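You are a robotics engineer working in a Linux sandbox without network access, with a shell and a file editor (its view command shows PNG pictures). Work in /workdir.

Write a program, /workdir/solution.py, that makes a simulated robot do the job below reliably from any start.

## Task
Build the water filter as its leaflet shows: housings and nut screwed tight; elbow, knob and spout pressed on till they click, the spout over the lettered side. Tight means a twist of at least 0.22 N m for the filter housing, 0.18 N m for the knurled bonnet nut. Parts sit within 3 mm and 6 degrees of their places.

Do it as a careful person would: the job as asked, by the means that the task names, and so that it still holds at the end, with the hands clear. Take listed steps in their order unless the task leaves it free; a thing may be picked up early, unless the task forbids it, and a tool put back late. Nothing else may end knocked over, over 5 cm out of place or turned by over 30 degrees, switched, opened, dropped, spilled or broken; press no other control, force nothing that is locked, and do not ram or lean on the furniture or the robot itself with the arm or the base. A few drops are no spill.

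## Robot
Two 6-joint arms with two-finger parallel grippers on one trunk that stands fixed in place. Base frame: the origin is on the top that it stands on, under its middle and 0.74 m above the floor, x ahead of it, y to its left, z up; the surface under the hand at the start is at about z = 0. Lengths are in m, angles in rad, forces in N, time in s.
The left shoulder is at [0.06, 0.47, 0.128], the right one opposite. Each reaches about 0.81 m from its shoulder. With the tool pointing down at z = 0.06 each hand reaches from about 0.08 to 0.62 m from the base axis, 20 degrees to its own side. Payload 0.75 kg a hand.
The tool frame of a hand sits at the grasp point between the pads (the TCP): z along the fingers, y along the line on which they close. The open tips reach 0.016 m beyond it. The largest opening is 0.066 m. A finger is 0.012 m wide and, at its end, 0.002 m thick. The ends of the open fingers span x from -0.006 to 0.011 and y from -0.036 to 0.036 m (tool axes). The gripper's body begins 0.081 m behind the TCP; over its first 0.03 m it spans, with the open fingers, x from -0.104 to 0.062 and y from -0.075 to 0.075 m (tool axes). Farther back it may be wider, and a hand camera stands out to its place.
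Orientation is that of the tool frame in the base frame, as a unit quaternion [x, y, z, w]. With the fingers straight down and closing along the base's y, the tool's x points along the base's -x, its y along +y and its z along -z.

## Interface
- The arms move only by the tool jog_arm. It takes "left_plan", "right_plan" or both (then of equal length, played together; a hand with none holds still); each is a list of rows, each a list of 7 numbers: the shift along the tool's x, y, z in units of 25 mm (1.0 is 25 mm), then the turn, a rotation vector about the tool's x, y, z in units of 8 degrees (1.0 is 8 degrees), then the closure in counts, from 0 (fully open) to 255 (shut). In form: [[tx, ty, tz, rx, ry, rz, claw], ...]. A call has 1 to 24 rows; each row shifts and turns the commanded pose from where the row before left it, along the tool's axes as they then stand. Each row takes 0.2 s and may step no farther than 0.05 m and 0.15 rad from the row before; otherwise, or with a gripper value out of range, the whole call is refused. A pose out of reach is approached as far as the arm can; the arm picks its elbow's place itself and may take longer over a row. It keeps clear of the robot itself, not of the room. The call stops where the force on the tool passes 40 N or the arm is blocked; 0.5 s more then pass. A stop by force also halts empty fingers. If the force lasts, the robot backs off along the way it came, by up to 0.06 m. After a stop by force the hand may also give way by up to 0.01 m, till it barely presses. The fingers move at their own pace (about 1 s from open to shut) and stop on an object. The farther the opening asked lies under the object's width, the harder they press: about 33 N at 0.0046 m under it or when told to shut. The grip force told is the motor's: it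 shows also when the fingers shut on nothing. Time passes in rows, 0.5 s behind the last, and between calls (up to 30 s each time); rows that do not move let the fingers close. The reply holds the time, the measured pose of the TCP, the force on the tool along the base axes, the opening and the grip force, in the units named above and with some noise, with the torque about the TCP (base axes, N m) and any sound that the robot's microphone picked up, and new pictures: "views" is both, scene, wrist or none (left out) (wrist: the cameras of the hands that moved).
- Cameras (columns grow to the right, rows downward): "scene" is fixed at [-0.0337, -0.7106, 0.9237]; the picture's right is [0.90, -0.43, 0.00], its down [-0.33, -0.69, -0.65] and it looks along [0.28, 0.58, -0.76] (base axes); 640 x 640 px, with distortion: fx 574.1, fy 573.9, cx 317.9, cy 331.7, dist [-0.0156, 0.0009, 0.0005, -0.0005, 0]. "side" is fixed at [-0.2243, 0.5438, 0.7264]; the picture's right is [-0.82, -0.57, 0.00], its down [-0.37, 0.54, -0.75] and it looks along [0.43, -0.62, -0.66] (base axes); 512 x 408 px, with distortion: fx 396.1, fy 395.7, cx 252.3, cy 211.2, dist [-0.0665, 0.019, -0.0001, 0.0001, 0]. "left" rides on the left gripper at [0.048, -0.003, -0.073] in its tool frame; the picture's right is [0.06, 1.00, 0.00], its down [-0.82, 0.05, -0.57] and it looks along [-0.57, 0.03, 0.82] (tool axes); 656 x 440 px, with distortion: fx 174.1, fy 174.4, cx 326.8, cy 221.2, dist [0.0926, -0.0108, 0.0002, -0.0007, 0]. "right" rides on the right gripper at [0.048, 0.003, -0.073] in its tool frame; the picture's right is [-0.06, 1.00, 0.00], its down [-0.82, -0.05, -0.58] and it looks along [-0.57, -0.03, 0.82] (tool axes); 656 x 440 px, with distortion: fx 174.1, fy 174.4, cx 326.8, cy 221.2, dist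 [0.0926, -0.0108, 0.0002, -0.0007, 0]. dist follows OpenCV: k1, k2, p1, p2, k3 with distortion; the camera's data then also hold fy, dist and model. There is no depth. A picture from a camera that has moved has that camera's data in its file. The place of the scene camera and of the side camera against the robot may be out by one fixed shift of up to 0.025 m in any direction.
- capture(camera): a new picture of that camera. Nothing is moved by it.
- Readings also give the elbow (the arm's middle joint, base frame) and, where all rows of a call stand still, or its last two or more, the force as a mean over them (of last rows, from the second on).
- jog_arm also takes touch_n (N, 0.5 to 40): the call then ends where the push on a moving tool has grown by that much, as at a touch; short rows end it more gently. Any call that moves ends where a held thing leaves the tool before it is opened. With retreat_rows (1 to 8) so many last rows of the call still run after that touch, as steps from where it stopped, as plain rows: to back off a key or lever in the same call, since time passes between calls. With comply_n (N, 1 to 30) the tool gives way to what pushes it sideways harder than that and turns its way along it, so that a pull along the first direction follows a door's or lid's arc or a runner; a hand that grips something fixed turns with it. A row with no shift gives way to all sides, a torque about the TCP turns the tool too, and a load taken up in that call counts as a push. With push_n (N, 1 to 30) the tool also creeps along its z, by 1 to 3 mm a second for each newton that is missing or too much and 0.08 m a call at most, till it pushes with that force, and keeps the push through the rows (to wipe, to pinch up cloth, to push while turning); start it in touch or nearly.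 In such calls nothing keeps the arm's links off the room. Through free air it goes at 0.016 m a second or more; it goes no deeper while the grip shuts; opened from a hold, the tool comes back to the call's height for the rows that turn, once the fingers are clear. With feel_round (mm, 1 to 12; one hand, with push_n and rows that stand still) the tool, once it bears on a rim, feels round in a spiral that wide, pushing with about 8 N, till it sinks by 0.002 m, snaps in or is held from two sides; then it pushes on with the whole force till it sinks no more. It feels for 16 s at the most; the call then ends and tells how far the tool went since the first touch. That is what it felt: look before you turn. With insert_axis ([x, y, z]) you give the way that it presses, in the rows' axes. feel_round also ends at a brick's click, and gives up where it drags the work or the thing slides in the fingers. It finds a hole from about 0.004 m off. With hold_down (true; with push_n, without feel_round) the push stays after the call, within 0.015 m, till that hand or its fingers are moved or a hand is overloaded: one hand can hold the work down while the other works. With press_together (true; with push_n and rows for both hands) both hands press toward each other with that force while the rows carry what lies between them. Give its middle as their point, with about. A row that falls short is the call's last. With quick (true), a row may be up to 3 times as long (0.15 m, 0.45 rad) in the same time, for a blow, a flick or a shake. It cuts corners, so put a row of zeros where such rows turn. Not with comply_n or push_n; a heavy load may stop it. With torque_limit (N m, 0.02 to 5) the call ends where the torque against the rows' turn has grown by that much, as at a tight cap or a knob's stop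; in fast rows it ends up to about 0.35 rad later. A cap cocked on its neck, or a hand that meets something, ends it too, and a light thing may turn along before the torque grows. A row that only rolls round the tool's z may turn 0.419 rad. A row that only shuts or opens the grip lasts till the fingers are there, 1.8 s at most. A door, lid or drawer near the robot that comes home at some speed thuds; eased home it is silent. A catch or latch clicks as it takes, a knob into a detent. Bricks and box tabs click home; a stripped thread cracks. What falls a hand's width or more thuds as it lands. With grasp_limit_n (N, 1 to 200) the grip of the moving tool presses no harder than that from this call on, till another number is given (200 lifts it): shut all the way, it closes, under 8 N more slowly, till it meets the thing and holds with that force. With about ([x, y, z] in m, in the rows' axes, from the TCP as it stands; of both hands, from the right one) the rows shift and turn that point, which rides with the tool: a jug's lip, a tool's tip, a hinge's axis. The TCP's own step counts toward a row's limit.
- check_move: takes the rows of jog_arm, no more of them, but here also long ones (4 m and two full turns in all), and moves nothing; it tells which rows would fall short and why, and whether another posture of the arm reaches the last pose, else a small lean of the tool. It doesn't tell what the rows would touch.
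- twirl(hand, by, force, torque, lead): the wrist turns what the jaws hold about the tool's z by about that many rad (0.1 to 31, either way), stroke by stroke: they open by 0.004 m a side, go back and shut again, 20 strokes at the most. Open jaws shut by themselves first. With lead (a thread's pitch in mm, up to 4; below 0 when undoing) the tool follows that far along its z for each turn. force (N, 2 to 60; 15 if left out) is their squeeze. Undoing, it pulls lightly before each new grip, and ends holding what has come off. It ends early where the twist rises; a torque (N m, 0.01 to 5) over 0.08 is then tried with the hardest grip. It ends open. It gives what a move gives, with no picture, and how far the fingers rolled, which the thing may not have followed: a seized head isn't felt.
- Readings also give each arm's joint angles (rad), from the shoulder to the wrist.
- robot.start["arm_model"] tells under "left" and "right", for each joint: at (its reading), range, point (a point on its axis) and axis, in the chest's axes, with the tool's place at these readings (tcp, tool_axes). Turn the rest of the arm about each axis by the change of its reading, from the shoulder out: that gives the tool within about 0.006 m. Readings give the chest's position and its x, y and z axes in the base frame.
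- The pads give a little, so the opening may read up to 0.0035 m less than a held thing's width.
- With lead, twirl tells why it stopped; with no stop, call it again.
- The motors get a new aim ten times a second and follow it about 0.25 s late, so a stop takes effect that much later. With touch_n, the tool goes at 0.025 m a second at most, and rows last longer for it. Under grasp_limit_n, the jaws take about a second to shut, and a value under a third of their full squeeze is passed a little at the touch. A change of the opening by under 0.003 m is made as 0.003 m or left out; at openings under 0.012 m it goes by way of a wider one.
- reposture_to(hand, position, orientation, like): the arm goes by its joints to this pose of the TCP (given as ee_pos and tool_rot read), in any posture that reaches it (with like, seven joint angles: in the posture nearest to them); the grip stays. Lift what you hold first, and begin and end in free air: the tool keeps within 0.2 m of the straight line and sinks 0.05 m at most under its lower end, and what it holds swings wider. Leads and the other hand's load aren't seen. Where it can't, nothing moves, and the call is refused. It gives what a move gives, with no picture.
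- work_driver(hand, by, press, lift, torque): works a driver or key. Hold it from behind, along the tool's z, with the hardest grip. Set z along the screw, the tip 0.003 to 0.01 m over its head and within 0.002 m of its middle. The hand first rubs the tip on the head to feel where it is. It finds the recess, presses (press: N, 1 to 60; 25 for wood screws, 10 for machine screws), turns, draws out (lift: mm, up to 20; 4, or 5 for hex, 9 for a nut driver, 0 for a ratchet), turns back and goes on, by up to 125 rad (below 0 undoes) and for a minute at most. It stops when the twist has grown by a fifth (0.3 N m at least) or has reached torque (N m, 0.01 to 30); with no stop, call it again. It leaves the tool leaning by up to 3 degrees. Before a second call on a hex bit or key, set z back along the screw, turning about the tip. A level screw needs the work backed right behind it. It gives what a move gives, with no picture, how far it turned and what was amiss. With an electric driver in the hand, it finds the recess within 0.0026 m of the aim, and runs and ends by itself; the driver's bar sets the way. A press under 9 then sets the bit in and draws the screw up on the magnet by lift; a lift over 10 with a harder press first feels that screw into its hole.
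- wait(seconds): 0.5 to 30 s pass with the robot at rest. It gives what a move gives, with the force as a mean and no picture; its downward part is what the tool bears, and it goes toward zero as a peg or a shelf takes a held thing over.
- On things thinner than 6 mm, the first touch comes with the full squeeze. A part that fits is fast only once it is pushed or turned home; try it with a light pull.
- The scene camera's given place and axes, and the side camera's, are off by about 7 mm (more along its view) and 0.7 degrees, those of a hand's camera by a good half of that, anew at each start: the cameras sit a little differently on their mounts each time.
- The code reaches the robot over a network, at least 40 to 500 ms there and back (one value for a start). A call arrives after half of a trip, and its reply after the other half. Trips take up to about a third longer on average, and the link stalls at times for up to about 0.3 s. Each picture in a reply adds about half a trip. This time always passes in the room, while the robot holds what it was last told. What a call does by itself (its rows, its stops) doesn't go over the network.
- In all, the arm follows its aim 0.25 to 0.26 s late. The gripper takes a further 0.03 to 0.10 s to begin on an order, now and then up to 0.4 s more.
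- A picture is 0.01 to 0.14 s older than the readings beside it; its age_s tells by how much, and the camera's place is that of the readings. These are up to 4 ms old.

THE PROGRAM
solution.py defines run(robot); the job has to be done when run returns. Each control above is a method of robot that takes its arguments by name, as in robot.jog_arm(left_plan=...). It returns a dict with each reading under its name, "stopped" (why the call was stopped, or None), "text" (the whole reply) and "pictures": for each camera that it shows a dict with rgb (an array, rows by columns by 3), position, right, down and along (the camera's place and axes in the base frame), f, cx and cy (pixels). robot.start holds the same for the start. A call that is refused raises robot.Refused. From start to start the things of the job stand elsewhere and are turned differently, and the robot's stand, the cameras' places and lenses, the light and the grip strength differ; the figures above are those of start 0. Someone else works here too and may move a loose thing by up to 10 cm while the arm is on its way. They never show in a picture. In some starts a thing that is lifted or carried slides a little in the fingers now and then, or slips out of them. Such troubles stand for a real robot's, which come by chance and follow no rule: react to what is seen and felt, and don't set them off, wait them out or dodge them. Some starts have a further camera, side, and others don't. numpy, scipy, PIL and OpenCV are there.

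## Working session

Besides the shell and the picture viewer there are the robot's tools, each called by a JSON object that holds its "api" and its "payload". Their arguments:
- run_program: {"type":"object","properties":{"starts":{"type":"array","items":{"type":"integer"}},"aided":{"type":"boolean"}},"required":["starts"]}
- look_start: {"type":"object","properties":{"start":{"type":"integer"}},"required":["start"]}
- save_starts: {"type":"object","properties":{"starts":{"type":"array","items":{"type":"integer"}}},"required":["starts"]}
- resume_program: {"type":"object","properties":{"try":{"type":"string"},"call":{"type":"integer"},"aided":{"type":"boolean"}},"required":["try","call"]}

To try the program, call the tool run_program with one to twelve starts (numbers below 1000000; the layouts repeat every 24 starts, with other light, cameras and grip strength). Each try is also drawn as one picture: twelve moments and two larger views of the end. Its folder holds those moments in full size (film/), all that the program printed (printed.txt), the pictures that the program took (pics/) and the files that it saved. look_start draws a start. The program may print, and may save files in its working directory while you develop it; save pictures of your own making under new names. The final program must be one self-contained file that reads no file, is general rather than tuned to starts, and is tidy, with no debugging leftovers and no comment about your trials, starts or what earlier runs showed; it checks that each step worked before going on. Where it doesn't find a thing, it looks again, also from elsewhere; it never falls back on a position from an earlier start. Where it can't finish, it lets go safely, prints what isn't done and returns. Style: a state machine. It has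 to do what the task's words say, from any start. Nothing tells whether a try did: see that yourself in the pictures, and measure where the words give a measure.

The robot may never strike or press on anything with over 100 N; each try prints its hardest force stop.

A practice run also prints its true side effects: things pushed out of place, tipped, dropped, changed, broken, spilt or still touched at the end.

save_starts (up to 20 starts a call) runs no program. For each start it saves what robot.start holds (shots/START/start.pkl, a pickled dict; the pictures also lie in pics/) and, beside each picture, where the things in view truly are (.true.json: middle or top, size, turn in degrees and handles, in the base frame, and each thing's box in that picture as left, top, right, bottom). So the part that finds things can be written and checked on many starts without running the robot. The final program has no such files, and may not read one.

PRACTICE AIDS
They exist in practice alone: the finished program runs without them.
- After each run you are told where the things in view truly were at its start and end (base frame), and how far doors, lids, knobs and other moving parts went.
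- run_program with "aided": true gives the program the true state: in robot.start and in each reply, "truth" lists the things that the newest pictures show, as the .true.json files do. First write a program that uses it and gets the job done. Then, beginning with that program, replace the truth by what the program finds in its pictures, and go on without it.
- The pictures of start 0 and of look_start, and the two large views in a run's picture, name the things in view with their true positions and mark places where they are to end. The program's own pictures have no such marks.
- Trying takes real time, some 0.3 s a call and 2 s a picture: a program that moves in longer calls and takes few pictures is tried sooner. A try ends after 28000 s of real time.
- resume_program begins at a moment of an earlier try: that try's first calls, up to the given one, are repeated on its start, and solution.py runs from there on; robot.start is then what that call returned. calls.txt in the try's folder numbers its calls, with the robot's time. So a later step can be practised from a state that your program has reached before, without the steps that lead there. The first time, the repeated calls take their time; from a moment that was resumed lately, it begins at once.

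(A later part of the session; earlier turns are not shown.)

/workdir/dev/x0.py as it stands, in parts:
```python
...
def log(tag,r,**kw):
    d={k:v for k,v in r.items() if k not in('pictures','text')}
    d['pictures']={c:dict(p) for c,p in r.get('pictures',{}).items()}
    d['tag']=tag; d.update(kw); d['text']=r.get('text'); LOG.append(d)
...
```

```bash
cd /workdir; ls runs/004_start0 runs/004_start0/pics | head -30; cut -c1-190 runs/004_start0/printed.txt | head -118
```

```text
runs/004_start0:
calls.txt
film
film.png
log.pkl
pics
printed.txt
solution.py

runs/004_start0/pics:
000_left.json
000_left.png
000_right.json
000_right.png
000_scene.json
000_scene.png
000_side.json
000_side.png
091_right.json
091_right.png
092_right.json
092_right.png
094_right.json
094_right.png
095_right.json
095_right.png
096_right.json
096_right.png
098_right.json
098_right.png
1 left  t 2.2 cmd [200. 300. 280.] err [-1.5 -1.9  1.6] [-0.57 -0.34  0.11] F [3.7, -6.2, 5.7] [-0.23, -0.3, 0.05] gap 0.066 1.7s
2 right still t 3.0 cmd [ 317.1 -153.8  221.7] err [ 0.4 -0.2  0. ] [-0.11 -0.11  0.  ] F [-0.2, -1.8, -1.4] [0.1, 0.04, 0.02] gap 0.066 0.6s
3 right still t 3.8 cmd [ 317.1 -153.8  221.7] err [ 0.4 -0.2  0. ] [-0.11 -0.11  0.  ] F [-1.2, -2.1, -1.7] [0.09, 0.01, -0.01] gap 0.066 0.6s
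4 right still t 4.5 cmd [ 317.1 -153.8  221.7] err [ 0.4 -0.2  0. ] [-0.11 -0.11  0.  ] F [-0.4, -2.1, -0.9] [0.1, 0.04, 0.02] gap 0.066 0.5s
5 right go t 6.1 cmd [ 200. -150.  160.] err [ 2.   0.9 -2.6] [-0.46 -0.11 -0.11] F [5.7, 10.2, 2.2] [-0.26, 0.07, 0.06] gap 0.066 1.1s
6 right still t 6.9 cmd [ 200. -150.  160.] err [ 1.9  0.5 -3. ] [-0.46 -0.11 -0.11] F [5.6, 11.9, 2.3] [-0.34, 0.15, 0.01] gap 0.066 1.0s
7 right still t 7.7 cmd [ 200. -150.  160.] err [ 1.9  0.5 -3. ] [-0.46 -0.11 -0.11] F [5.3, 11.3, 1.4] [-0.29, 0.12, 0.03] gap 0.066 0.5s
8 right step t 8.5 cmd [ 201. -150.  160.] err [ 0.9  0.5 -3. ] [-0.46 -0.11 -0.11] F [3.1, 9.4, 0.0] [-0.14, 0.07, 0.04] gap 0.066 0.6s
9 right step t 9.2 cmd [ 202. -150.  160.] err [-0.1  0.5 -3. ] [-0.46 -0.11 -0.11] F [1.4, 5.2, -1.0] [-0.11, 0.04, -0.02] gap 0.066 0.6s
10 right step t 10.0 cmd [ 203. -150.  160.] err [-0.5  0.  -2.9] [-0.46 -0.11 -0.11] F [1.7, 4.9, -0.9] [-0.12, 0.09, 0.0] gap 0.066 0.6s
11 right step t 10.8 cmd [ 204. -150.  160.] err [-1.1 -0.5 -2.9] [-0.46 -0.11  0.  ] F [-1.1, -0.6, -4.1] [0.16, -0.02, -0.06] gap 0.066 0.6s
12 right step t 11.6 cmd [ 205. -150.  160.] err [-1.4 -0.8 -2.8] [-0.46 -0.11  0.  ] F [-0.6, 0.5, -3.9] [0.18, 0.0, -0.03] gap 0.066 0.6s
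13 right step t 12.4 cmd [ 206. -150.  160.] err [-1.6 -0.6 -2.4] [-0.46 -0.11  0.  ] F [-2.8, -3.8, -3.6] [0.24, -0.09, -0.01] gap 0.066 0.9s
14 right step t 13.1 cmd [ 205. -150.  160.] err [-0.4 -0.7 -2.4] [-0.34 -0.11  0.  ] F [-0.5, -1.2, -2.0] [0.02, 0.04, -0.01] gap 0.066 0.5s
15 right step t 13.9 cmd [ 204. -150.  160.] err [ 0.6 -0.7 -2.4] [-0.34 -0.11  0.  ] F [-1.6, -2.1, -4.2] [0.3, -0.13, 0.03] gap 0.066 0.5s
16 right step t 14.7 cmd [ 203. -150.  160.] err [ 1.6 -0.7 -2.4] [-0.34 -0.11 -0.11] F [1.2, 3.2, -0.7] [-0.03, 0.08, 0.03] gap 0.066 0.5s
17 right step t 15.5 cmd [ 202. -150.  160.] err [ 1.9 -0.3 -2.7] [-0.46 -0.11 -0.11] F [1.8, 2.0, -1.5] [-0.03, 0.05, 0.01] gap 0.066 0.5s
18 right step t 16.3 cmd [ 201. -150.  160.] err [ 2.1 -0.1 -2.7] [-0.46 -0.11 -0.11] F [1.8, 3.0, -1.4] [-0.01, 0.03, 0.03] gap 0.066 0.5s
19 right step t 17.0 cmd [ 200. -150.  160.] err [ 2.2  0.6 -2.6] [-0.46 -0.11 -0.11] F [4.7, 6.8, 0.3] [-0.05, 0.07, -0.02] gap 0.066 0.6s
20 right step t 17.8 cmd [ 199. -150.  160.] err [ 2.5  0.8 -2.7] [-0.46 -0.11 -0.11] F [4.1, 7.3, 0.7] [-0.07, 0.1, 0.0] gap 0.066 0.9s
21 right step t 18.6 cmd [ 198. -150.  160.] err [ 2.6  0.6 -3. ] [-0.46 -0.11 -0.11] F [5.7, 10.3, 1.3] [-0.1, 0.09, 0.01] gap 0.066 0.5s
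22 right step t 19.4 cmd [ 197. -150.  160.] err [ 2.7  0.5 -3. ] [-0.57 -0.11 -0.11] F [5.4, 10.8, 2.0] [-0.17, 0.14, 0.0] gap 0.066 0.5s
23 right step t 20.1 cmd [ 196. -150.  160.] err [ 2.2  0.7 -2.8] [-0.46 -0.11 -0.11] F [5.1, 10.9, 1.8] [-0.19, 0.13, -0.01] gap 0.066 0.5s
24 right step t 20.9 cmd [ 195. -150.  160.] err [ 1.8  0.8 -3. ] [-0.57 -0.11 -0.11] F [5.7, 11.2, 1.7] [-0.23, 0.14, -0.03] gap 0.066 0.5s
25 right step t 21.7 cmd [ 194. -150.  160.] err [ 2.8  0.8 -3. ] [-0.57 -0.11 -0.11] F [4.5, 10.9, 2.9] [-0.24, 0.17, 0.0] gap 0.066 0.5s
26 right step t 22.5 cmd [ 195. -150.  160.] err [ 1.8  0.8 -3. ] [-0.57 -0.11 -0.11] F [5.2, 10.5, 1.1] [-0.26, 0.2, 0.0] gap 0.066 0.5s
27 right step t 23.3 cmd [ 196. -150.  160.] err [ 0.8  0.8 -3. ] [-0.57 -0.11 -0.11] F [4.0, 10.1, 1.7] [-0.29, 0.19, -0.03] gap 0.066 0.9s
28 right step t 24.0 cmd [ 197. -150.  160.] err [-0.2  0.8 -3. ] [-0.57 -0.11  0.  ] F [4.4, 9.8, 1.4] [-0.24, 0.16, -0.03] gap 0.066 0.6s
29 right step t 24.8 cmd [ 198. -150.  160.] err [-0.4  0.5 -3. ] [-0.57 -0.11  0.  ] F [3.2, 9.5, -0.1] [0.01, 0.05, -0.03] gap 0.066 0.6s
30 right step t 25.6 cmd [ 199. -150.  160.] err [-0.7  0.3 -3.1] [-0.57 -0.11  0.  ] F [1.1, 4.4, -2.7] [0.06, 0.04, -0.08] gap 0.066 0.6s
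31 right step t 26.4 cmd [ 200. -150.  160.] err [-0.9  0.  -3. ] [-0.57 -0.11  0.  ] F [2.0, 4.4, -2.9] [0.1, 0.02, 0.01] gap 0.066 0.6s
32 right step t 27.2 cmd [ 200. -149.  160.] err [-0.9 -1.  -3. ] [-0.57 -0.11  0.  ] F [-0.2, 0.5, -3.8] [0.09, 0.03, -0.02] gap 0.066 0.5s
33 right step t 27.9 cmd [ 200. -148.  160.] err [-0.8 -1.8 -2.8] [-0.46 -0.11  0.  ] F [-2.2, -3.8, -4.8] [0.12, -0.04, 0.03] gap 0.066 0.5s
34 right step t 28.7 cmd [ 200. -147.  160.] err [-0.9 -1.9 -1.9] [-0.34 -0.23  0.  ] F [-3.3, -6.0, -3.4] [-0.02, 0.05, 0.02] gap 0.066 0.9s
35 right step t 29.5 cmd [ 200. -146.  160.] err [-0.4 -2.5 -1.3] [-0.23 -0.23 -0.11] F [-2.4, -7.4, -2.0] [-0.02, 0.08, -0.01] gap 0.066 0.6s
36 right step t 30.3 cmd [ 200. -145.  160.] err [ 0.  -2.8 -0.5] [-0.11 -0.34 -0.11] F [-3.3, -8.6, -3.2] [-0.01, 0.03, -0.01] gap 0.066 0.6s
37 right step t 31.1 cmd [ 200. -144.  160.] err [-0.1 -2.1  0.1] [ 0.   -0.34 -0.11] F [-3.0, -10.6, -3.7] [0.21, -0.04, 0.0] gap 0.066 0.6s
38 right step t 31.8 cmd [ 200. -145.  160.] err [-0.2 -1.1  0.1] [ 0.   -0.34 -0.11] F [-3.0, -6.4, -3.2] [0.3, -0.08, -0.04] gap 0.066 0.6s
39 right step t 32.6 cmd [ 200. -146.  160.] err [-0.2 -0.1  0.1] [ 0.   -0.34 -0.11] F [0.0, -2.7, -1.4] [0.28, -0.07, 0.01] gap 0.066 0.6s
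40 right step t 33.4 cmd [ 200. -147.  160.] err [-0.2  0.9  0.1] [ 0.   -0.34  0.  ] F [0.6, 3.0, -0.2] [0.18, -0.05, -0.01] gap 0.066 0.6s
41 right step t 34.2 cmd [ 200. -148.  160.] err [-0.2  1.9  0.1] [ 0.   -0.34  0.  ] F [-0.2, 1.8, -0.1] [0.22, -0.04, -0.07] gap 0.066 0.9s
42 right step t 35.0 cmd [ 200. -149.  160.] err [0.3 2.7 0.1] [ 0.   -0.34  0.11] F [1.6, 6.8, 1.3] [0.15, 0.0, -0.02] gap 0.066 0.5s
43 right step t 35.8 cmd [ 200. -150.  160.] err [ 0.2  2.6 -0.6] [-0.23 -0.34  0.  ] F [3.2, 8.0, 1.5] [0.11, 0.04, -0.02] gap 0.066 0.6s
44 right step t 36.5 cmd [ 200. -151.  160.] err [ 0.1  2.  -2.3] [-0.34 -0.11  0.  ] F [3.5, 11.8, 0.7] [-0.04, 0.09, -0.04] gap 0.066 0.5s
45 right step t 37.3 cmd [ 200. -152.  160.] err [ 0.1  1.4 -2.8] [-0.46 -0.11  0.  ] F [4.1, 12.2, 2.0] [-0.18, 0.11, -0.05] gap 0.066 0.6s
46 right step t 38.1 cmd [ 200. -153.  160.] err [ 0.4  1.5 -2.7] [-0.57 -0.11  0.  ] F [4.6, 11.6, 1.9] [-0.2, 0.15, 0.0] gap 0.066 0.7s
47 right step t 38.9 cmd [ 200. -154.  160.] err [ 0.5  2.5 -1.8] [-0.46 -0.11  0.  ] F [4.6, 12.0, 0.4] [-0.01, 0.03, -0.03] gap 0.066 0.5s
48 right step t 39.6 cmd [ 200. -155.  160.] err [ 0.5  2.1 -2. ] [-0.46 -0.11  0.  ] F [4.8, 11.4, 0.9] [-0.11, 0.09, -0.02] gap 0.066 0.9s
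49 right step t 40.4 cmd [ 200. -156.  160.] err [ 0.4  1.6 -1.9] [-0.46 -0.11  0.  ] F [4.3, 10.1, 2.2] [-0.18, 0.1, -0.04] gap 0.066 0.6s
50 right step t 41.2 cmd [ 200. -155.  160.] err [ 0.4  0.6 -1.9] [-0.46 -0.11  0.  ] F [2.0, 4.0, -1.0] [-0.12, 0.1, 0.02] gap 0.066 0.6s
51 right step t 42.0 cmd [ 200. -154.  160.] err [ 0.4 -0.4 -2. ] [-0.46 -0.11  0.  ] F [2.5, 3.7, -0.4] [-0.09, 0.08, 0.0] gap 0.066 0.6s
52 right step t 42.8 cmd [ 200. -153.  160.] err [ 0.4 -1.4 -2. ] [-0.46 -0.11 -0.11] F [0.9, -0.7, -2.5] [-0.02, 0.06, 0.03] gap 0.066 0.6s
53 right step t 43.5 cmd [ 200. -152.  160.] err [ 0.4 -2.4 -1.9] [-0.46 -0.11 -0.11] F [-2.1, -4.4, -4.3] [0.0, 0.01, 0.03] gap 0.066 0.6s
54 right step t 44.3 cmd [ 200. -151.  160.] err [ 0.5 -3.1 -1.6] [-0.46 -0.11 -0.11] F [-2.6, -6.8, -2.9] [-0.22, 0.16, -0.03] gap 0.066 0.5s
55 right step t 45.1 cmd [ 200. -150.  160.] err [ 0.3 -3.  -1. ] [-0.34 -0.23 -0.11] F [-2.5, -6.1, -4.0] [-0.12, 0.13, 0.03] gap 0.066 0.9s
56 right step t 45.9 cmd [ 200. -150.  161.] err [ 0.7 -1.9 -0.7] [-0.11 -0.34 -0.11] F [-2.2, -6.9, -3.4] [0.29, -0.07, 0.01] gap 0.066 0.5s
57 right step t 46.7 cmd [ 200. -150.  162.] err [ 0.7 -2.1 -1.5] [-0.11 -0.34 -0.11] F [-2.7, -6.2, -4.3] [0.3, -0.06, 0.0] gap 0.066 0.5s
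58 right step t 47.5 cmd [ 200. -150.  163.] err [ 0.7 -2.4 -2.1] [-0.23 -0.23 -0.11] F [-2.4, -6.1, -4.7] [0.33, -0.1, 0.0] gap 0.066 0.5s
59 right step t 48.2 cmd [ 200. -150.  164.] err [ 0.6 -2.3 -2. ] [-0.23 -0.23 -0.11] F [-1.0, -5.1, -5.0] [0.36, -0.1, -0.01] gap 0.066 0.5s
60 right step t 49.0 cmd [ 200. -150.  165.] err [ 0.9 -1.6 -1.4] [-0.23 -0.34 -0.11] F [-2.4, -6.0, -4.2] [0.34, -0.09, 0.01] gap 0.066 0.6s
61 right step t 49.8 cmd [ 200. -150.  166.] err [ 0.9 -1.6 -2.1] [-0.23 -0.23 -0.11] F [-0.8, -0.2, -3.0] [0.29, -0.09, -0.02] gap 0.066 0.6s
62 right step t 50.6 cmd [ 200. -150.  165.] err [ 0.9 -1.7 -1.1] [-0.23 -0.23 -0.11] F [0.1, -3.7, -2.6] [0.14, 0.0, -0.02] gap 0.066 0.9s
63 right step t 51.3 cmd [ 200. -150.  164.] err [ 0.9 -1.7 -0.1] [-0.23 -0.23 -0.11] F [-0.2, -2.2, -0.3] [-0.14, 0.07, 0.02] gap 0.066 0.6s
64 right step t 52.1 cmd [ 200. -150.  163.] err [ 1.1 -1.3  0.9] [-0.11 -0.34 -0.11] F [0.2, -1.6, 0.3] [-0.3, 0.15, 0.01] gap 0.066 0.6s
65 right step t 52.9 cmd [ 200. -150.  162.] err [ 1.2 -0.7  1.8] [ 0.11 -0.46 -0.11] F [1.3, 3.0, 3.6] [-0.29, 0.17, -0.04] gap 0.066 0.6s
66 right step t 53.7 cmd [ 200. -150.  161.] err [ 1.5 -0.5  2.5] [ 0.11 -0.46 -0.11] F [0.9, 3.9, 4.1] [-0.31, 0.19, 0.01] gap 0.066 0.6s
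67 right step t 54.5 cmd [ 200. -150.  160.] err [ 1.5 -0.5  3.2] [ 0.11 -0.46 -0.11] F [1.6, 3.9, 3.6] [-0.27, 0.19, 0.03] gap 0.066 0.6s
68 right step t 55.2 cmd [ 200. -150.  159.] err [1.8 0.  3.9] [ 0.34 -0.46 -0.11] F [1.2, 2.1, 3.9] [-0.34, 0.17, -0.02] gap 0.066 0.6s
69 right step t 56.0 cmd [ 200. -150.  158.] err [ 1.7 -0.1  4.2] [ 0.34 -0.46 -0.11] F [0.5, 0.3, 4.4] [-0.3, 0.16, 0.06] gap 0.066 0.9s
70 right step t 56.8 cmd [ 200. -150.  157.] err [ 1.7 -0.3  4.4] [ 0.34 -0.46 -0.11] F [1.3, 1.2, 4.0] [-0.28, 0.14, -0.02] gap 0.066 0.5s
71 right step t 57.6 cmd [ 200. -150.  156.] err [ 1.7 -0.3  4.9] [ 0.34 -0.46 -0.11] F [0.9, 0.9, 4.5] [-0.3, 0.2, 0.01] gap 0.066 0.5s
72 right step t 58.4 cmd [ 200. -150.  155.] err [ 1.6 -0.3  4.6] [ 0.46 -0.46 -0.11] F [1.6, 0.4, 4.9] [-0.27, 0.18, -0.01] gap 0.066 0.5s
73 right step t 59.1 cmd [ 200. -150.  154.] err [1.9 0.1 4.6] [ 0.46 -0.46 -0.11] F [0.9, 0.5, 5.4] [-0.24, 0.2, 0.0] gap 0.066 0.5s
74 right step t 59.9 cmd [ 200. -150.  155.] err [1.9 0.2 3.4] [ 0.46 -0.57 -0.11] F [-0.3, -0.8, 1.9] [-0.06, 0.06, -0.02] gap 0.066 0.5s
75 right step t 60.7 cmd [ 200. -150.  156.] err [1.9 0.2 2.4] [ 0.46 -0.57 -0.11] F [-1.0, -2.2, -0.2] [0.22, -0.06, 0.01] gap 0.066 0.5s
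76 right step t 61.5 cmd [ 200. -150.  157.] err [ 1.7 -0.1  1.4] [ 0.34 -0.46 -0.11] F [-1.2, -0.2, 0.3] [0.32, -0.1, 0.02] gap 0.066 0.9s
77 right step t 62.3 cmd [ 200. -150.  158.] err [ 1.4 -0.9  0.2] [ 0.23 -0.46 -0.11] F [-1.4, -4.8, -1.6] [0.3, -0.09, 0.0] gap 0.066 0.6s
78 right step t 63.0 cmd [ 200. -150.  159.] err [ 0.9 -2.1 -0.6] [-0.11 -0.34 -0.11] F [-2.2, -5.9, -3.8] [0.31, -0.13, -0.01] gap 0.066 0.6s
79 right step t 63.8 cmd [ 200. -150.  160.] err [ 0.9 -2.1 -1.6] [-0.11 -0.34 -0.11] F [-3.0, -5.7, -4.1] [0.32, -0.09, 0.0] gap 0.066 0.6s
80 right pic t 65.0 cmd [ 200. -150.  160.] err [ 0.9 -2.1 -1.6] [-0.11 -0.34 -0.11] F [-2.2, -6.4, -4.6] [0.32, -0.09, 0.01] gap 0.066 1.8s
81 right pic t 67.2 cmd [ 170. -150.  120.] err [1.7 0.7 4.1] [ 0.28 -0.38 -0.33] F [1.0, 1.1, 4.0] [-0.28, 0.16, 0.0] gap 0.066 2.3s
82 right pic t 69.5 cmd [ 170. -180.  120.] err [-0.2  1.4 -2. ] [-0.41 -0.24  0.  ] F [2.9, 11.0, 0.5] [-0.28, 0.21, -0.09] gap 0.066 2.3s
83 right pic t 72.1 cmd [ 170. -100.  120.] err [ 1.2 -1.2 -0.3] [ 0.16 -0.28 -0.74] F [-2.5, -10.1, -2.6] [0.32, 0.01, -0.08] gap 0.066 2.5s
84 right pic t 75.3 cmd [ 170. -100.  120.] err [ 0.6 -1.6 -0.1] [ -0.08  -0.37 -51.35] F [0.1, -4.1, 1.1] [-0.23, 0.16, -0.06] gap 0.066 3.0s
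85 right pic t 76.2 cmd [170.   0. 130.] err [  -0.7 -101.1  -10.3] [ -1.03   0.34 159.38] F [-2.8, -9.7, -2.6] [0.2, 0.04, -0.03] gap 0.066 1.4s
86 right pic t 79.6 cmd [170.  50. 120.] err [ -16.6 -195.5  -12.5] [ -0.97   1.14 159.83] F [3.2, 10.7, -0.2] [-0.33, -0.01, 0.04] gap 0.066 3.1s
87 right pic t 82.2 cmd [ 150. -250.  200.] err [ 87.4 305.8 -28.5] [-1.1400e+00 -1.4000e-01  1.4343e+02] F [-3.1, -10.2, -1.1] [0.32, 0.0, 0.05] gap 0.066 2.6s
88 right pic t 84.1 cmd [ 150. -250.  200.] err [ 90.5 304.9 -42. ] [ -0.84   1.44 143.35] F [5.7, 18.4, 0.9] [0.0, 0.14, 0.03] gap 0.066 2.0s
89 right pic t 85.5 cmd [ 200. -250.  200.] err [ 19.  317.3 -30.4] [-23.53 -19.72 140.92] F [-2.7, -10.4, -1.8] [0.17, -0.15, -0.04] gap 0.066 1.6s
90 right pic t 87.5 cmd [ 200. -250.  200.] err [ 18.5 317.9 -43.2] [-23.43 -17.73 140.92] F [6.2, 20.9, 3.4] [-0.34, -0.01, -0.03] gap 0.066 2.1s
91 right pic t 89.6 cmd [ 200. -250.  200.] err [ 19.5 317.1 -31.2] [-22.89 -19.61 141.19] F [-0.8, -23.2, -4.8] [0.27, 0.13, 0.24] gap 0.066 2.3s
92 right pic t 90.6 cmd [ 300. -300.  200.] err [-97.2 401.5 -31.4] [-33.89 -20.49 117.41] F [-0.7, -8.5, -0.1] [0.25, -0.18, 0.09] gap 0.066 1.4s
93 right pic t 91.4 cmd [ 270. -400.  200.] err [-68.  501.8 -32.5] [-42.32 -12.33 146.08] F [-1.0, -6.8, 0.0] [0.16, -0.15, 0.05] gap 0.066 1.2s
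94 right pic t 92.2 cmd [ 270. -450.  220.] err [-67.8 551.9 -51.4] [-39.28 -15.63 136.57] F [-1.0, -7.6, -0.5] [0.24, -0.14, 0.14] gap 0.066 1.2s
95 right pic t 95.9 cmd [ 300. -400.  220.] err [-140.3  480.4  -95.4] [-40.17 -13.59 136.99] F [-0.3, 27.5, 1.7] [-0.32, -0.13, -0.15] gap 0.066 3.4s
96 right pic t 97.5 cmd [ 350. -350.  200.] err [-240.1  422.2 -128.3] [-40.52 -14.32 136.79] F [-1.3, 17.1, -2.1] [-0.3, -0.12, -0.06] gap 0.066 2.0s
97 right pic t 99.7 cmd [ 350. -480.  200.] err [-187.3  633.8  -86.1] [-39.76 -15.07 136.8 ] F [0.7, 6.1, 0.0] [-0.28, -0.07, -0.07] gap 0.066 2.2s
98 right pic t 102.0 cmd [ 330. -350.  120.] err [-179.2  417.8  -63.4] [-37.36 -24.35 134.86] F [2.1, 26.8, 25.5] [-0.5, 0.37, -0.26] gap 0.0629 2.9s
99 right pic t 103.1 cmd [ 300. -200.  200.] err [-163.4  237.4 -142.8] [  0.56 -38.09 143.56] F [3.1, 22.4, 25.8] [0.2, 0.54, -0.1] gap 0.0624 1.9s
100 right pic t 103.9 cmd [ 300. -100.  200.] err [-164.6  136.1 -143.1] [ 20.75 -20.58  56.86] F [2.7, 20.3, 24.5] [0.1, 0.43, 0.02] gap 0.0629 1.5s
STOP stopped in row 8 (right hand): the arm was blocked; the commanded pose is now the measured one
101 right  t 106.0 cmd [ 250. -350.  260.] err [ -82.8  296.  -221.9] [  2.15 -23.11 107.76] F [0.5, -2.7, 1.8] [-0.33, -0.08, 0.02] gap 0.066 2.3s
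102 left pic t 108.6 cmd [200. 250. 220.] err [ 0.1 -1.6  4.7] [-1.17 -0.65  0.41] F [0.4, -0.1, 5.8] [0.28, 0.35, 0.0] gap 0.066 3.5s
103 left pic t 110.7 cmd [200. 100. 220.] err [ 0.4 -0.7  1.1] [-0.32 -0.32  0.49] F [-3.5, 11.9, -6.8] [-0.35, -0.16, 0.05] gap 0.066 2.9s
STOP stopped in row 11 (left hand): the force on the tool passed its limit at 61 N (the readings are from after the stop) (hand on the other arm); the commanded pose is now the measured one
104 left pic t 113.4 cmd [150.  30. 120.] err [13.3 27.  44.4] [  0.58  -0.35 -28.96] F [-0.9, 2.4, -1.5] [0.41, 0.02, -0.02] gap 0.0655 3.6s
105 left pic t 116.9 cmd [150.  30. 120.] err [14.  25.3 44.2] [  0.08  -0.57 -28.92] F [-0.6, -0.4, 1.0] [-0.02, -0.08, -0.03] gap 0.0658 4.1s
106 left pic t 119.7 cmd [150.   0. 120.] err [10.8 33.8 46.5] [  0.07  -1.05 -26.54] F [-0.2, 16.8, -3.4] [-0.52, 0.16, 0.18] gap 0.0653 3.8s
107 left pic t 123.3 cmd [150.   0. 120.] err [-1.4 30.1 45.3] [  0.43  -0.65 -29.35] F [-2.9, 14.2, -5.3] [-0.35, -0.19, -0.02] gap 0.0658 4.6s
STOP stopped in row 7 (left hand): the arm was blocked (hand on the other arm); the commanded pose is now the measured one
108 left pic t 125.3 cmd [150.   0. 120.] err [-15.7  45.   45.9] [   2.54    3.68 -106.42] F [-1.1, 7.8, -2.9] [-0.28, -0.05, 0.01] gap 0.0658 2.8s
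109 left pic t 128.2 cmd [150. 200. 220.] err [ 119.4 -195.9   14.4] [  2.97   2.68 -73.15] F [-4.3, 7.7, -2.9] [-0.42, -0.08, -0.06] gap 0.0658 3.8s
110 left pic t 129.0 cmd [150. 200. 220.] err [ 120.1 -194.8   14.3] [-23.     5.47 -71.53] F [-0.9, 3.5, 0.4] [-0.36, -0.01, -0.03] gap 0.0658 1.5s
111 left pic t 131.2 cmd [150. 200. 220.] err [ 121.8 -196.     3.6] [-22.17   6.87 -71.38] F [14.7, -17.2, 4.6] [0.36, 0.03, -0.28] gap 0.0658 3.3s
112 left pic t 132.6 cmd [200. 200. 220.] err [  76.1 -213.1   18.1] [-36.46   2.3  -49.16] F [-6.1, 7.1, -1.3] [-0.36, -0.02, 0.15] gap 0.0658 2.3s
113 left pic t 134.7 cmd [200. 200. 220.] err [  76.9 -213.7    7.7] [-35.77   3.17 -49.19] F [9.0, -13.1, 3.8] [0.29, 0.1, -0.23] gap 0.0658 2.7s
114 left pic t 136.6 cmd [350. 300. 220.] err [  39.5 -354.6    2. ] [-39.91   0.49 -38.  ] F [-5.6, 5.6, -0.6] [-0.37, -0.06, 0.13] gap 0.0658 2.3s
115 left pic t 137.4 cmd [400. 150. 220.] err [ -10.3 -204.5    1.9] [-38.62   7.19 -19.4 ] F [-2.7, 3.5, 1.5] [-0.09, 0.07, -0.03] gap 0.0658 1.2s
```

```bash
cd /workdir; cat > dev/ut.py <<'E'
import pickle,cv2,numpy as np,glob
np.set_printoptions(suppress=True,precision=3,linewidth=170)
def load(n):
    d=sorted(glob.glob(f'/workdir/runs/{int(n):03d}_*'))[0]
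    L=pickle.load(open(d+'/log.pkl','rb'))
    for e in L:
        for p in e['pictures'].values():
            if 'png' in p: p['rgb']=cv2.imdecode(p.pop('png'),1)
    return L
def sheet(ims,cols,path='/workdir/view/a.png',rgb=True,s=1):
    h=max(i.shape[0] for i in ims);w=max(i.shape[1] for i in ims);rows=-(-len(ims)//cols)
    o=np.zeros((h*rows,w*cols,3),np.uint8)
    for k,i in enumerate(ims):
        if i.ndim==2:i=np.dstack([i]*3)
        o[k//cols*h:k//cols*h+i.shape[0],k%cols*w:k%cols*w+i.shape[1]]=i
    if s!=1:o=cv2.resize(o,None,fx=s,fy=s,interpolation=cv2.INTER_CUBIC if s>1 else cv2.INTER_AREA)
    cv2.imwrite(path,o[:,:,::-1] if rgb else o)
def lab(im,t):
    im=np.ascontiguousarray(im).copy();cv2.putText(im,str(t),(3,16),0,.5,(0,0,0),3);cv2.putText(im,str(t),(3,16),0,.5,(255,255,0),1);return im
E
cd dev; python3 -c "
from ut import *
L=load(4)
print(L[84]['text'][-900:]); print(L[85]['text'][-600:]); print(L[84].keys())
sheet([lab(list(L[i]['pictures'].values())[0]['rgb'],i) for i in (80,81,82,83,84,103)],2,s=1.4)
print(L[82]['truth'])
"; ls ../runs/004_start0/pics | wc -l; tail -3 ../runs/004_start0/calls.txt | cut -c1-300; df -h /workdir
```

```text
eft_tool_rot: [-0.001, 1.0, -0.005, 0.003]
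left_wrist_force: [4.2, -6.4, 4.1]
left_wrist_torque: [-0.22, -0.32, 0.04]
left_finger_gap: 0.066
left_finger_force: 0.1
left_joint angles: [0.89, -0.45, 0.0, 1.829, 0.002, 1.751, 0.892]
left_elbow: [0.0119, 0.5301, 0.4239]
right_ee_pos: [0.1706, -0.1016, 0.1199]
right_tool_rot: [0.826, 0.564, 0.001, 0.003]
right_wrist_force: [0.1, -4.1, 1.1]
right_wrist_torque: [-0.23, 0.16, -0.06]
right_finger_gap: 0.066
right_finger_force: 0.1
right_joint angles: [1.281, 0.14, 0.0, 1.759, -0.005, 1.243, -3.058]
right_elbow: [0.0891, -0.3729, 0.417]
right hand out of reach, approached as far as the arm can: row 13 (row 13: joint 6 at its end (1 is at the shoulder); short by 0.001 m and 0.052 rad)
right joints allow a turn about the tool's z of: [6.109, 0.0]
chest position: [0.0002, 0.0001, 0.1279]
chest axes: [[1.0, 0.0, 0.0], [0.0, 1.0, 0.0], [0.0, 0.0, 1.0]]
, 0.1197]
right_tool_rot: [0.822, 0.569, 0.003, 0.006]
right_wrist_force: [-2.8, -9.7, -2.6]
right_wrist_torque: [0.2, 0.04, -0.03]
right_finger_gap: 0.066
right_finger_force: 0.0
right_joint angles: [1.29, 0.141, 0.0, 1.759, -0.016, 1.243, -3.058]
right_elbow: [0.0881, -0.3731, 0.417]
right hand out of reach, approached as far as the arm can: row 1 (row 1: joint 6 at its end (1 is at the shoulder); short by 0.006 m and 0.14 rad)
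right joints allow a turn about the tool's z of: [6.109, 0.0]
chest position: [0.0002, 0.0001, 0.1279]
chest axes: [[1.0, 0.0, 0.0], [0.0, 1.0, 0.0], [0.0, 0.0, 1.0]]
dict_keys(['stopped', 't', 'left_ee_pos', 'left_tool_rot', 'left_wrist_force', 'left_wrist_torque', 'left_finger_gap', 'left_finger_force', 'left_joint angles', 'left_elbow', 'right_ee_pos', 'right_tool_rot', 'right_wrist_force', 'right_wrist_torque', 'right_finger_gap', 'right_finger_force', 'right_joint angles', 'right_elbow', 'right hand out of reach, approached as far as the arm can', "right joints allow a turn about the tool's z of", 'chest position', 'chest axes', 'truth', 'pictures', 'tag', 'arm', 'cp', 'cR', 'text'])
[{'name': 'filter base', 'centre': [0.171, -0.049, 0.028], 'size': [0.31, 0.09, 0.056], 'yaw': -89.0, 'tilt': 0, 'foot_top_z': [0.0, 0.056]}, {'name': 'green check valve', 'centre': [0.259, 0.093, 0.006], 'size': [0.012, 0.012, 0.012], 'yaw': -91.0, 'tilt': 0, 'foot_top_z': [0.0, 0.012]}, {'name': 'red gasket', 'centre': [0.05, 0.231, 0.014], 'size': [0.058, 0.058, 0.005], 'yaw': -122.0, 'tilt': 0, 'foot_top_z': [0.012, 0.017]}, {'name': 'pleated sediment cartridge', 'centre': [0.209, 0.158, 0.043], 'size': [0.034, 0.034, 0.085], 'yaw': -92.0, 'tilt': 0, 'foot_top_z': [0.0, 0.085]}, {'name': 'cartridge stopper', 'centre': [0.23, -0.378, 0.024], 'size': [0.026, 0.026, 0.022], 'yaw': -88.0, 'tilt': 0, 'foot_top_z': [0.013, 0.035]}, {'name': 'red gasket', 'centre': [0.001, 0.153, 0.014], 'size': [0.058, 0.058, 0.005], 'yaw': -122.0, 'tilt': 0, 'foot_top_z': [0.012, 0.017]}, {'name': 'carbon cartridge', 'centre': [0.28, 0.258, 0.043], 'size': [0.034, 0.034, 0.085], 'yaw': -109.0, 'tilt': 0, 'foot_top_z': [0.0, 0.085]}, {'name': 'cartridge stopper', 'centre': [0.232, -0.428, 0.024], 'size':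 [0.026, 0.026, 0.022], 'yaw': -88.0, 'tilt': 0, 'foot_top_z': [0.013, 0.035]}, {'name': 'brass valve core', 'centre': [0.079, -0.281, 0.023], 'size': [0.016, 0.016, 0.046], 'yaw': -123.0, 'tilt': 0, 'foot_top_z': [0.0, 0.046]}, {'name': 'spout collar', 'centre': [0.067, -0.216, 0.008], 'size': [0.036, 0.036, 0.016], 'yaw': -100.0, 'tilt': 0, 'foot_top_z': [0.0, 0.016]}, {'name': 'inlet elbow', 'centre': [0.228, -0.31, 0.029], 'size': [0.033, 0.018, 0.035], 'yaw': -88.0, 'tilt': 0, 'foot_top_z': [0.011, 0.046]}, {'name': 'filter housing', 'centre': [0.351, 0.112, 0.065], 'size': [0.057, 0.057, 0.13], 'yaw': -89.0, 'tilt': 0, 'foot_top_z': [0.0, 0.13]}, {'name': 'filter housing', 'centre': [0.419, 0.234, 0.065], 'size': [0.057, 0.057, 0.13], 'yaw': -118.0, 'tilt': 0, 'foot_top_z': [0.0, 0.13]}, {'name': 'knurled bonnet nut', 'centre': [0.275, -0.189, 0.007], 'size': [0.034, 0.034, 0.013], 'yaw': -106.0, 'tilt': 0, 'foot_top_z': [0.0, 0.013]}, {'name': 'blue tap knob', 'centre': [0.333, -0.296, 0.012], 'size': [0.031, 0.031, 0.023], 'yaw': -80.0, 'tilt': 0, 'foot_top_z': [0.0, 0.023]}, {'name': 'gooseneck spout', 'centre': [0.212, -0.483, 0.072], 'size': [0.031, 0.073, 0.129], 'yaw': -88.0, 'tilt': 0, 'foot_top_z': [0.008, 0.137]}]
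100
124 155.6 s jog_arm
125 157.1 s jog_arm
126 158.3 s jog_arm
Filesystem      Size  Used Avail Use% Mounted on
/dev/vda        252G  1.6G   80G   2% /
```

View /workdir/view/a.png

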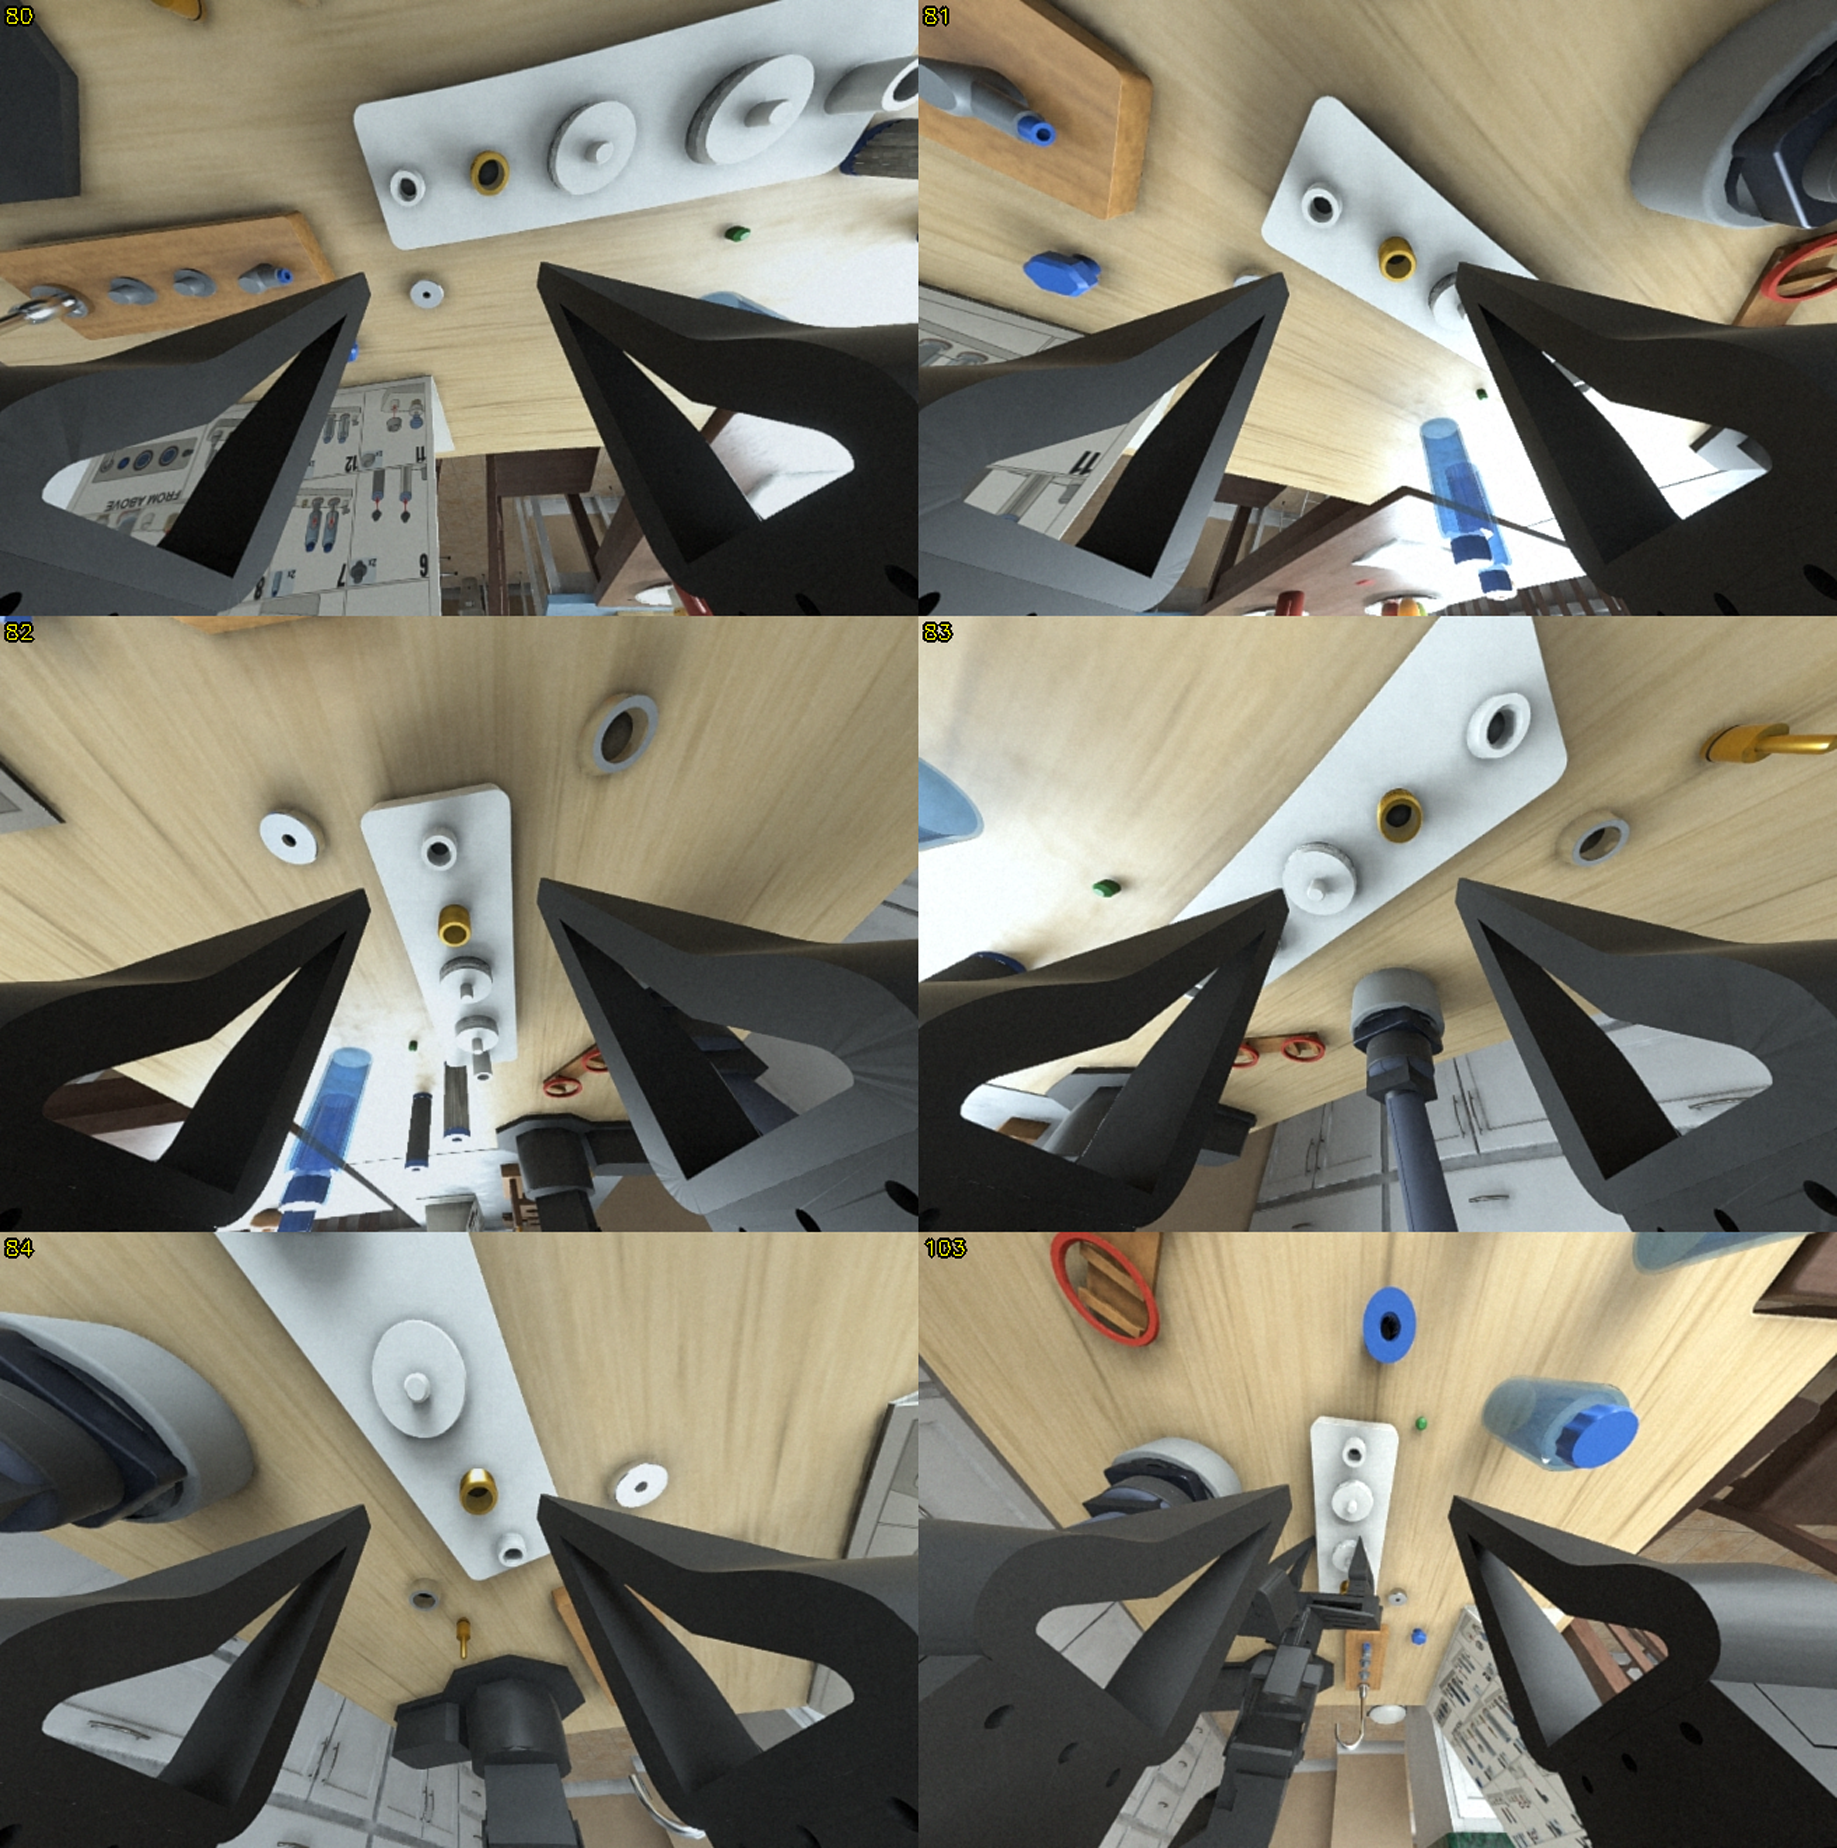

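```bash
cd /workdir/dev; cat > k1.py <<'E'
from ut import *
from scipy.spatial.transform import Rotation as Rot
from scipy.optimize import least_squares
L=load(4)
def rv(v): return Rot.from_rotvec(v).as_matrix()
X,Y,Z=np.eye(3)
def fk(q,side,P):
    a,b,f,t,h=P
    R=rv(Z*q[0]);p=np.array([.06,.47*side,h])
    R=R@rv(Y*q[1]);p=p+R@[a,0,b]
    R=R@rv(Y*q[2]);p=p+R@[0,0,f]
    R=R@rv(Z*q[3])@rv(Y*q[4])@rv(Z*q[5]);p=p+R@[0,0,t]
    return p,R
for n,side in(('left',1),('right',-1)):
    S=np.array([-side,1,1,-side,1,-side])
    def res(P):
        o=[]
        for e in L:
            q=np.array(e[n+'_joint angles'])[[0,1,3,4,5,6]]*S
            p,R=fk(q,side,P)
            o.append(np.r_[(p-e[n+'_ee_pos'])*1e3,np.degrees(Rot.from_matrix(R.T@Rot.from_quat(e[n+'_tool_rot']).as_matrix()).as_rotvec())])
        return np.array(o)
    r=least_squares(lambda P:res(P).ravel(),[.06,.3,.3,.2,.128]);print(r.x*1e3,res(r.x).std(0),res(r.x).mean(0))
for e in L[1:8]: print(e['left_joint angles'],e['left_ee_pos'],e['left_tool_rot'],e['left_elbow'])
for i in (80,120,122,124,126):
    p=L[i]['pictures']['right'];print(p['position'],list(p['right']),list(p['along']),L[i]['right_ee_pos'])
import pickle
for s in range(0,24,3):
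  d=pickle.load(open(f'../shots/{s}/start.pkl','rb'))
  for n in('left','right'):
    m=d['arm_model'][n];P=np.array(m['point']);R=np.array(m['tool_axes']).T;t=np.array(m['tcp'])+[0,0,.128];c=d['pictures'][n]
    print(s,n,np.linalg.norm(np.diff(np.vstack([P[[1,3,5]],m['tcp']]),axis=0),axis=1)*1e3,P[1],R.T@(c['position']-t)*1e3,R.T@c['along'],R.T@c['right'],c['cx'],c['dist'][0])
E
python3 k1.py
```

```text
[ 59.564 299.975 300.01  199.804 127.957] [0.12  0.098 0.15  0.026 0.031 0.028] [-0.008  0.001 -0.    -0.009 -0.025 -0.03 ]
[ 59.41  300.179 300.13  199.442 127.521] [0.246 0.231 0.358 0.06  0.056 0.062] [-0.033  0.024 -0.    -0.001 -0.036  0.059]
[0.892, -0.447, 0.0, 1.827, 0.002, 1.751, 0.892] [0.1985, 0.2981, 0.2816] [-0.001, 1.0, -0.005, 0.003] [0.0119, 0.5289, 0.424]
[0.89, -0.449, 0.0, 1.829, 0.002, 1.751, 0.892] [0.1982, 0.2987, 0.2814] [-0.001, 1.0, -0.005, 0.003] [0.0119, 0.5301, 0.4239]
[0.89, -0.449, 0.0, 1.829, 0.002, 1.751, 0.892] [0.1982, 0.2987, 0.2814] [-0.001, 1.0, -0.005, 0.003] [0.0119, 0.5301, 0.4239]
[0.89, -0.449, 0.0, 1.829, 0.002, 1.751, 0.892] [0.1982, 0.2987, 0.2814] [-0.001, 1.0, -0.005, 0.003] [0.0119, 0.5301, 0.4239]
[0.89, -0.449, 0.0, 1.829, 0.002, 1.751, 0.892] [0.1982, 0.2987, 0.2814] [-0.001, 1.0, -0.005, 0.003] [0.0119, 0.5301, 0.4239]
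[0.89, -0.449, 0.0, 1.829, 0.002, 1.751, 0.892] [0.1982, 0.2987, 0.2814] [-0.001, 1.0, -0.005, 0.003] [0.0119, 0.5301, 0.4239]
[0.89, -0.449, 0.0, 1.829, 0.002, 1.751, 0.892] [0.1982, 0.2987, 0.2814] [-0.001, 1.0, -0.005, 0.003] [0.0119, 0.5301, 0.4239]
[ 0.154 -0.149  0.231] [np.float64(0.0635), np.float64(0.998), np.float64(-0.0007)] [np.float64(0.5785), np.float64(-0.0374), np.float64(-0.8149)] [0.2009, -0.1521, 0.1584]
[ 0.174 -0.122  0.097] [np.float64(-0.912), np.float64(-0.319), np.float64(-0.2579)] [np.float64(-0.0801), np.float64(0.7553), np.float64(-0.6504)] [0.1692, -0.0591, 0.0371]
[ 0.174 -0.122  0.097] [np.float64(-0.912), np.float64(-0.319), np.float64(-0.2579)] [np.float64(-0.0802), np.float64(0.7553), np.float64(-0.6504)] [0.1692, -0.0591, 0.0371]
[ 0.174 -0.122  0.097] [np.float64(-0.912), np.float64(-0.3191), np.float64(-0.2578)] [np.float64(-0.0803), np.float64(0.7553), np.float64(-0.6504)] [0.1692, -0.0591, 0.0371]
[ 0.174 -0.122  0.097] [np.float64(-0.912), np.float64(-0.3191), np.float64(-0.2577)] [np.float64(-0.0804), np.float64(0.7553), np.float64(-0.6503)] [0.1692, -0.0591, 0.0371]
0 left [305.896 299.955 199.725] [0.06 0.47 0.  ] [ 47.327  -2.664 -74.306] [-0.575  0.034  0.817] [ 0.058  0.998 -0.001] 326.8 0.0926
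0 right [305.831 300.039 199.723] [ 0.06 -0.47  0.  ] [ 46.772   2.503 -72.963] [-0.575 -0.035  0.818] [-0.062  0.998 -0.001] 326.8 0.0926
3 left [305.92  299.958 199.726] [0.06 0.47 0.  ] [ 47.026  -2.561 -74.509] [-0.576  0.035  0.817] [0.06  0.998 0.   ] 326.8 0.0926
3 right [305.873 300.053 199.721] [ 0.06 -0.47  0.  ] [ 46.638   2.538 -73.184] [-0.576 -0.034  0.817] [-0.06   0.998 -0.   ] 326.8 0.0926
6 left [305.905 299.953 199.728] [0.06 0.47 0.  ] [ 47.08   -2.653 -74.039] [-0.574  0.033  0.818] [0.06  0.998 0.002] 326.8 0.0926
6 right [305.874 299.935 199.73 ] [ 0.06 -0.47  0.  ] [ 46.805   2.799 -73.023] [-0.574 -0.035  0.818] [-0.059  0.998  0.001] 326.8 0.0926
9 left [305.894 299.918 199.826] [0.06 0.47 0.  ] [ 47.084  -2.583 -74.196] [-0.574  0.037  0.818] [ 0.06   0.998 -0.003] 326.8 0.0926
9 right [305.921 300.004 199.727] [ 0.06 -0.47  0.  ] [ 46.724   2.649 -73.105] [-0.574 -0.032  0.818] [-0.059  0.998 -0.002] 326.8 0.0926
12 left [305.924 299.986 199.733] [0.06 0.47 0.  ] [ 46.981  -2.549 -74.137] [-0.574  0.033  0.818] [ 0.057  0.998 -0.001] 326.8 0.0926
12 right [305.884 299.982 199.726] [ 0.06 -0.47  0.  ] [ 46.646   2.776 -73.383] [-0.573 -0.036  0.818] [-0.063  0.998 -0.   ] 326.8 0.0926
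15 left [305.905 300.009 199.734] [0.06 0.47 0.  ] [ 46.109  -2.424 -72.787] [-0.575  0.034  0.817] [0.059 0.998 0.   ] 326.8 0.0926
15 right [305.908 300.047 199.728] [ 0.06 -0.47  0.  ] [ 46.648   2.732 -73.165] [-0.575 -0.035  0.818] [-0.06   0.998 -0.   ] 326.8 0.0926
18 left [305.859 300.013 199.721] [0.06 0.47 0.  ] [ 46.921  -2.692 -74.306] [-0.574  0.034  0.818] [ 0.058  0.998 -0.   ] 326.8 0.0926
18 right [305.879 300.019 199.732] [ 0.06 -0.47  0.  ] [ 46.628   2.587 -72.946] [-0.574 -0.035  0.818] [-0.061  0.998 -0.   ] 326.8 0.0926
21 left [305.95  299.98  199.727] [0.06 0.47 0.  ] [ 47.1    -2.618 -74.089] [-0.575  0.034  0.818] [ 0.06   0.998 -0.   ] 326.8 0.0926
21 right [305.853 299.975 199.727] [ 0.06 -0.47  0.  ] [ 46.792   2.722 -72.964] [-0.575 -0.035  0.818] [-0.06   0.998  0.   ] 326.8 0.0926
```

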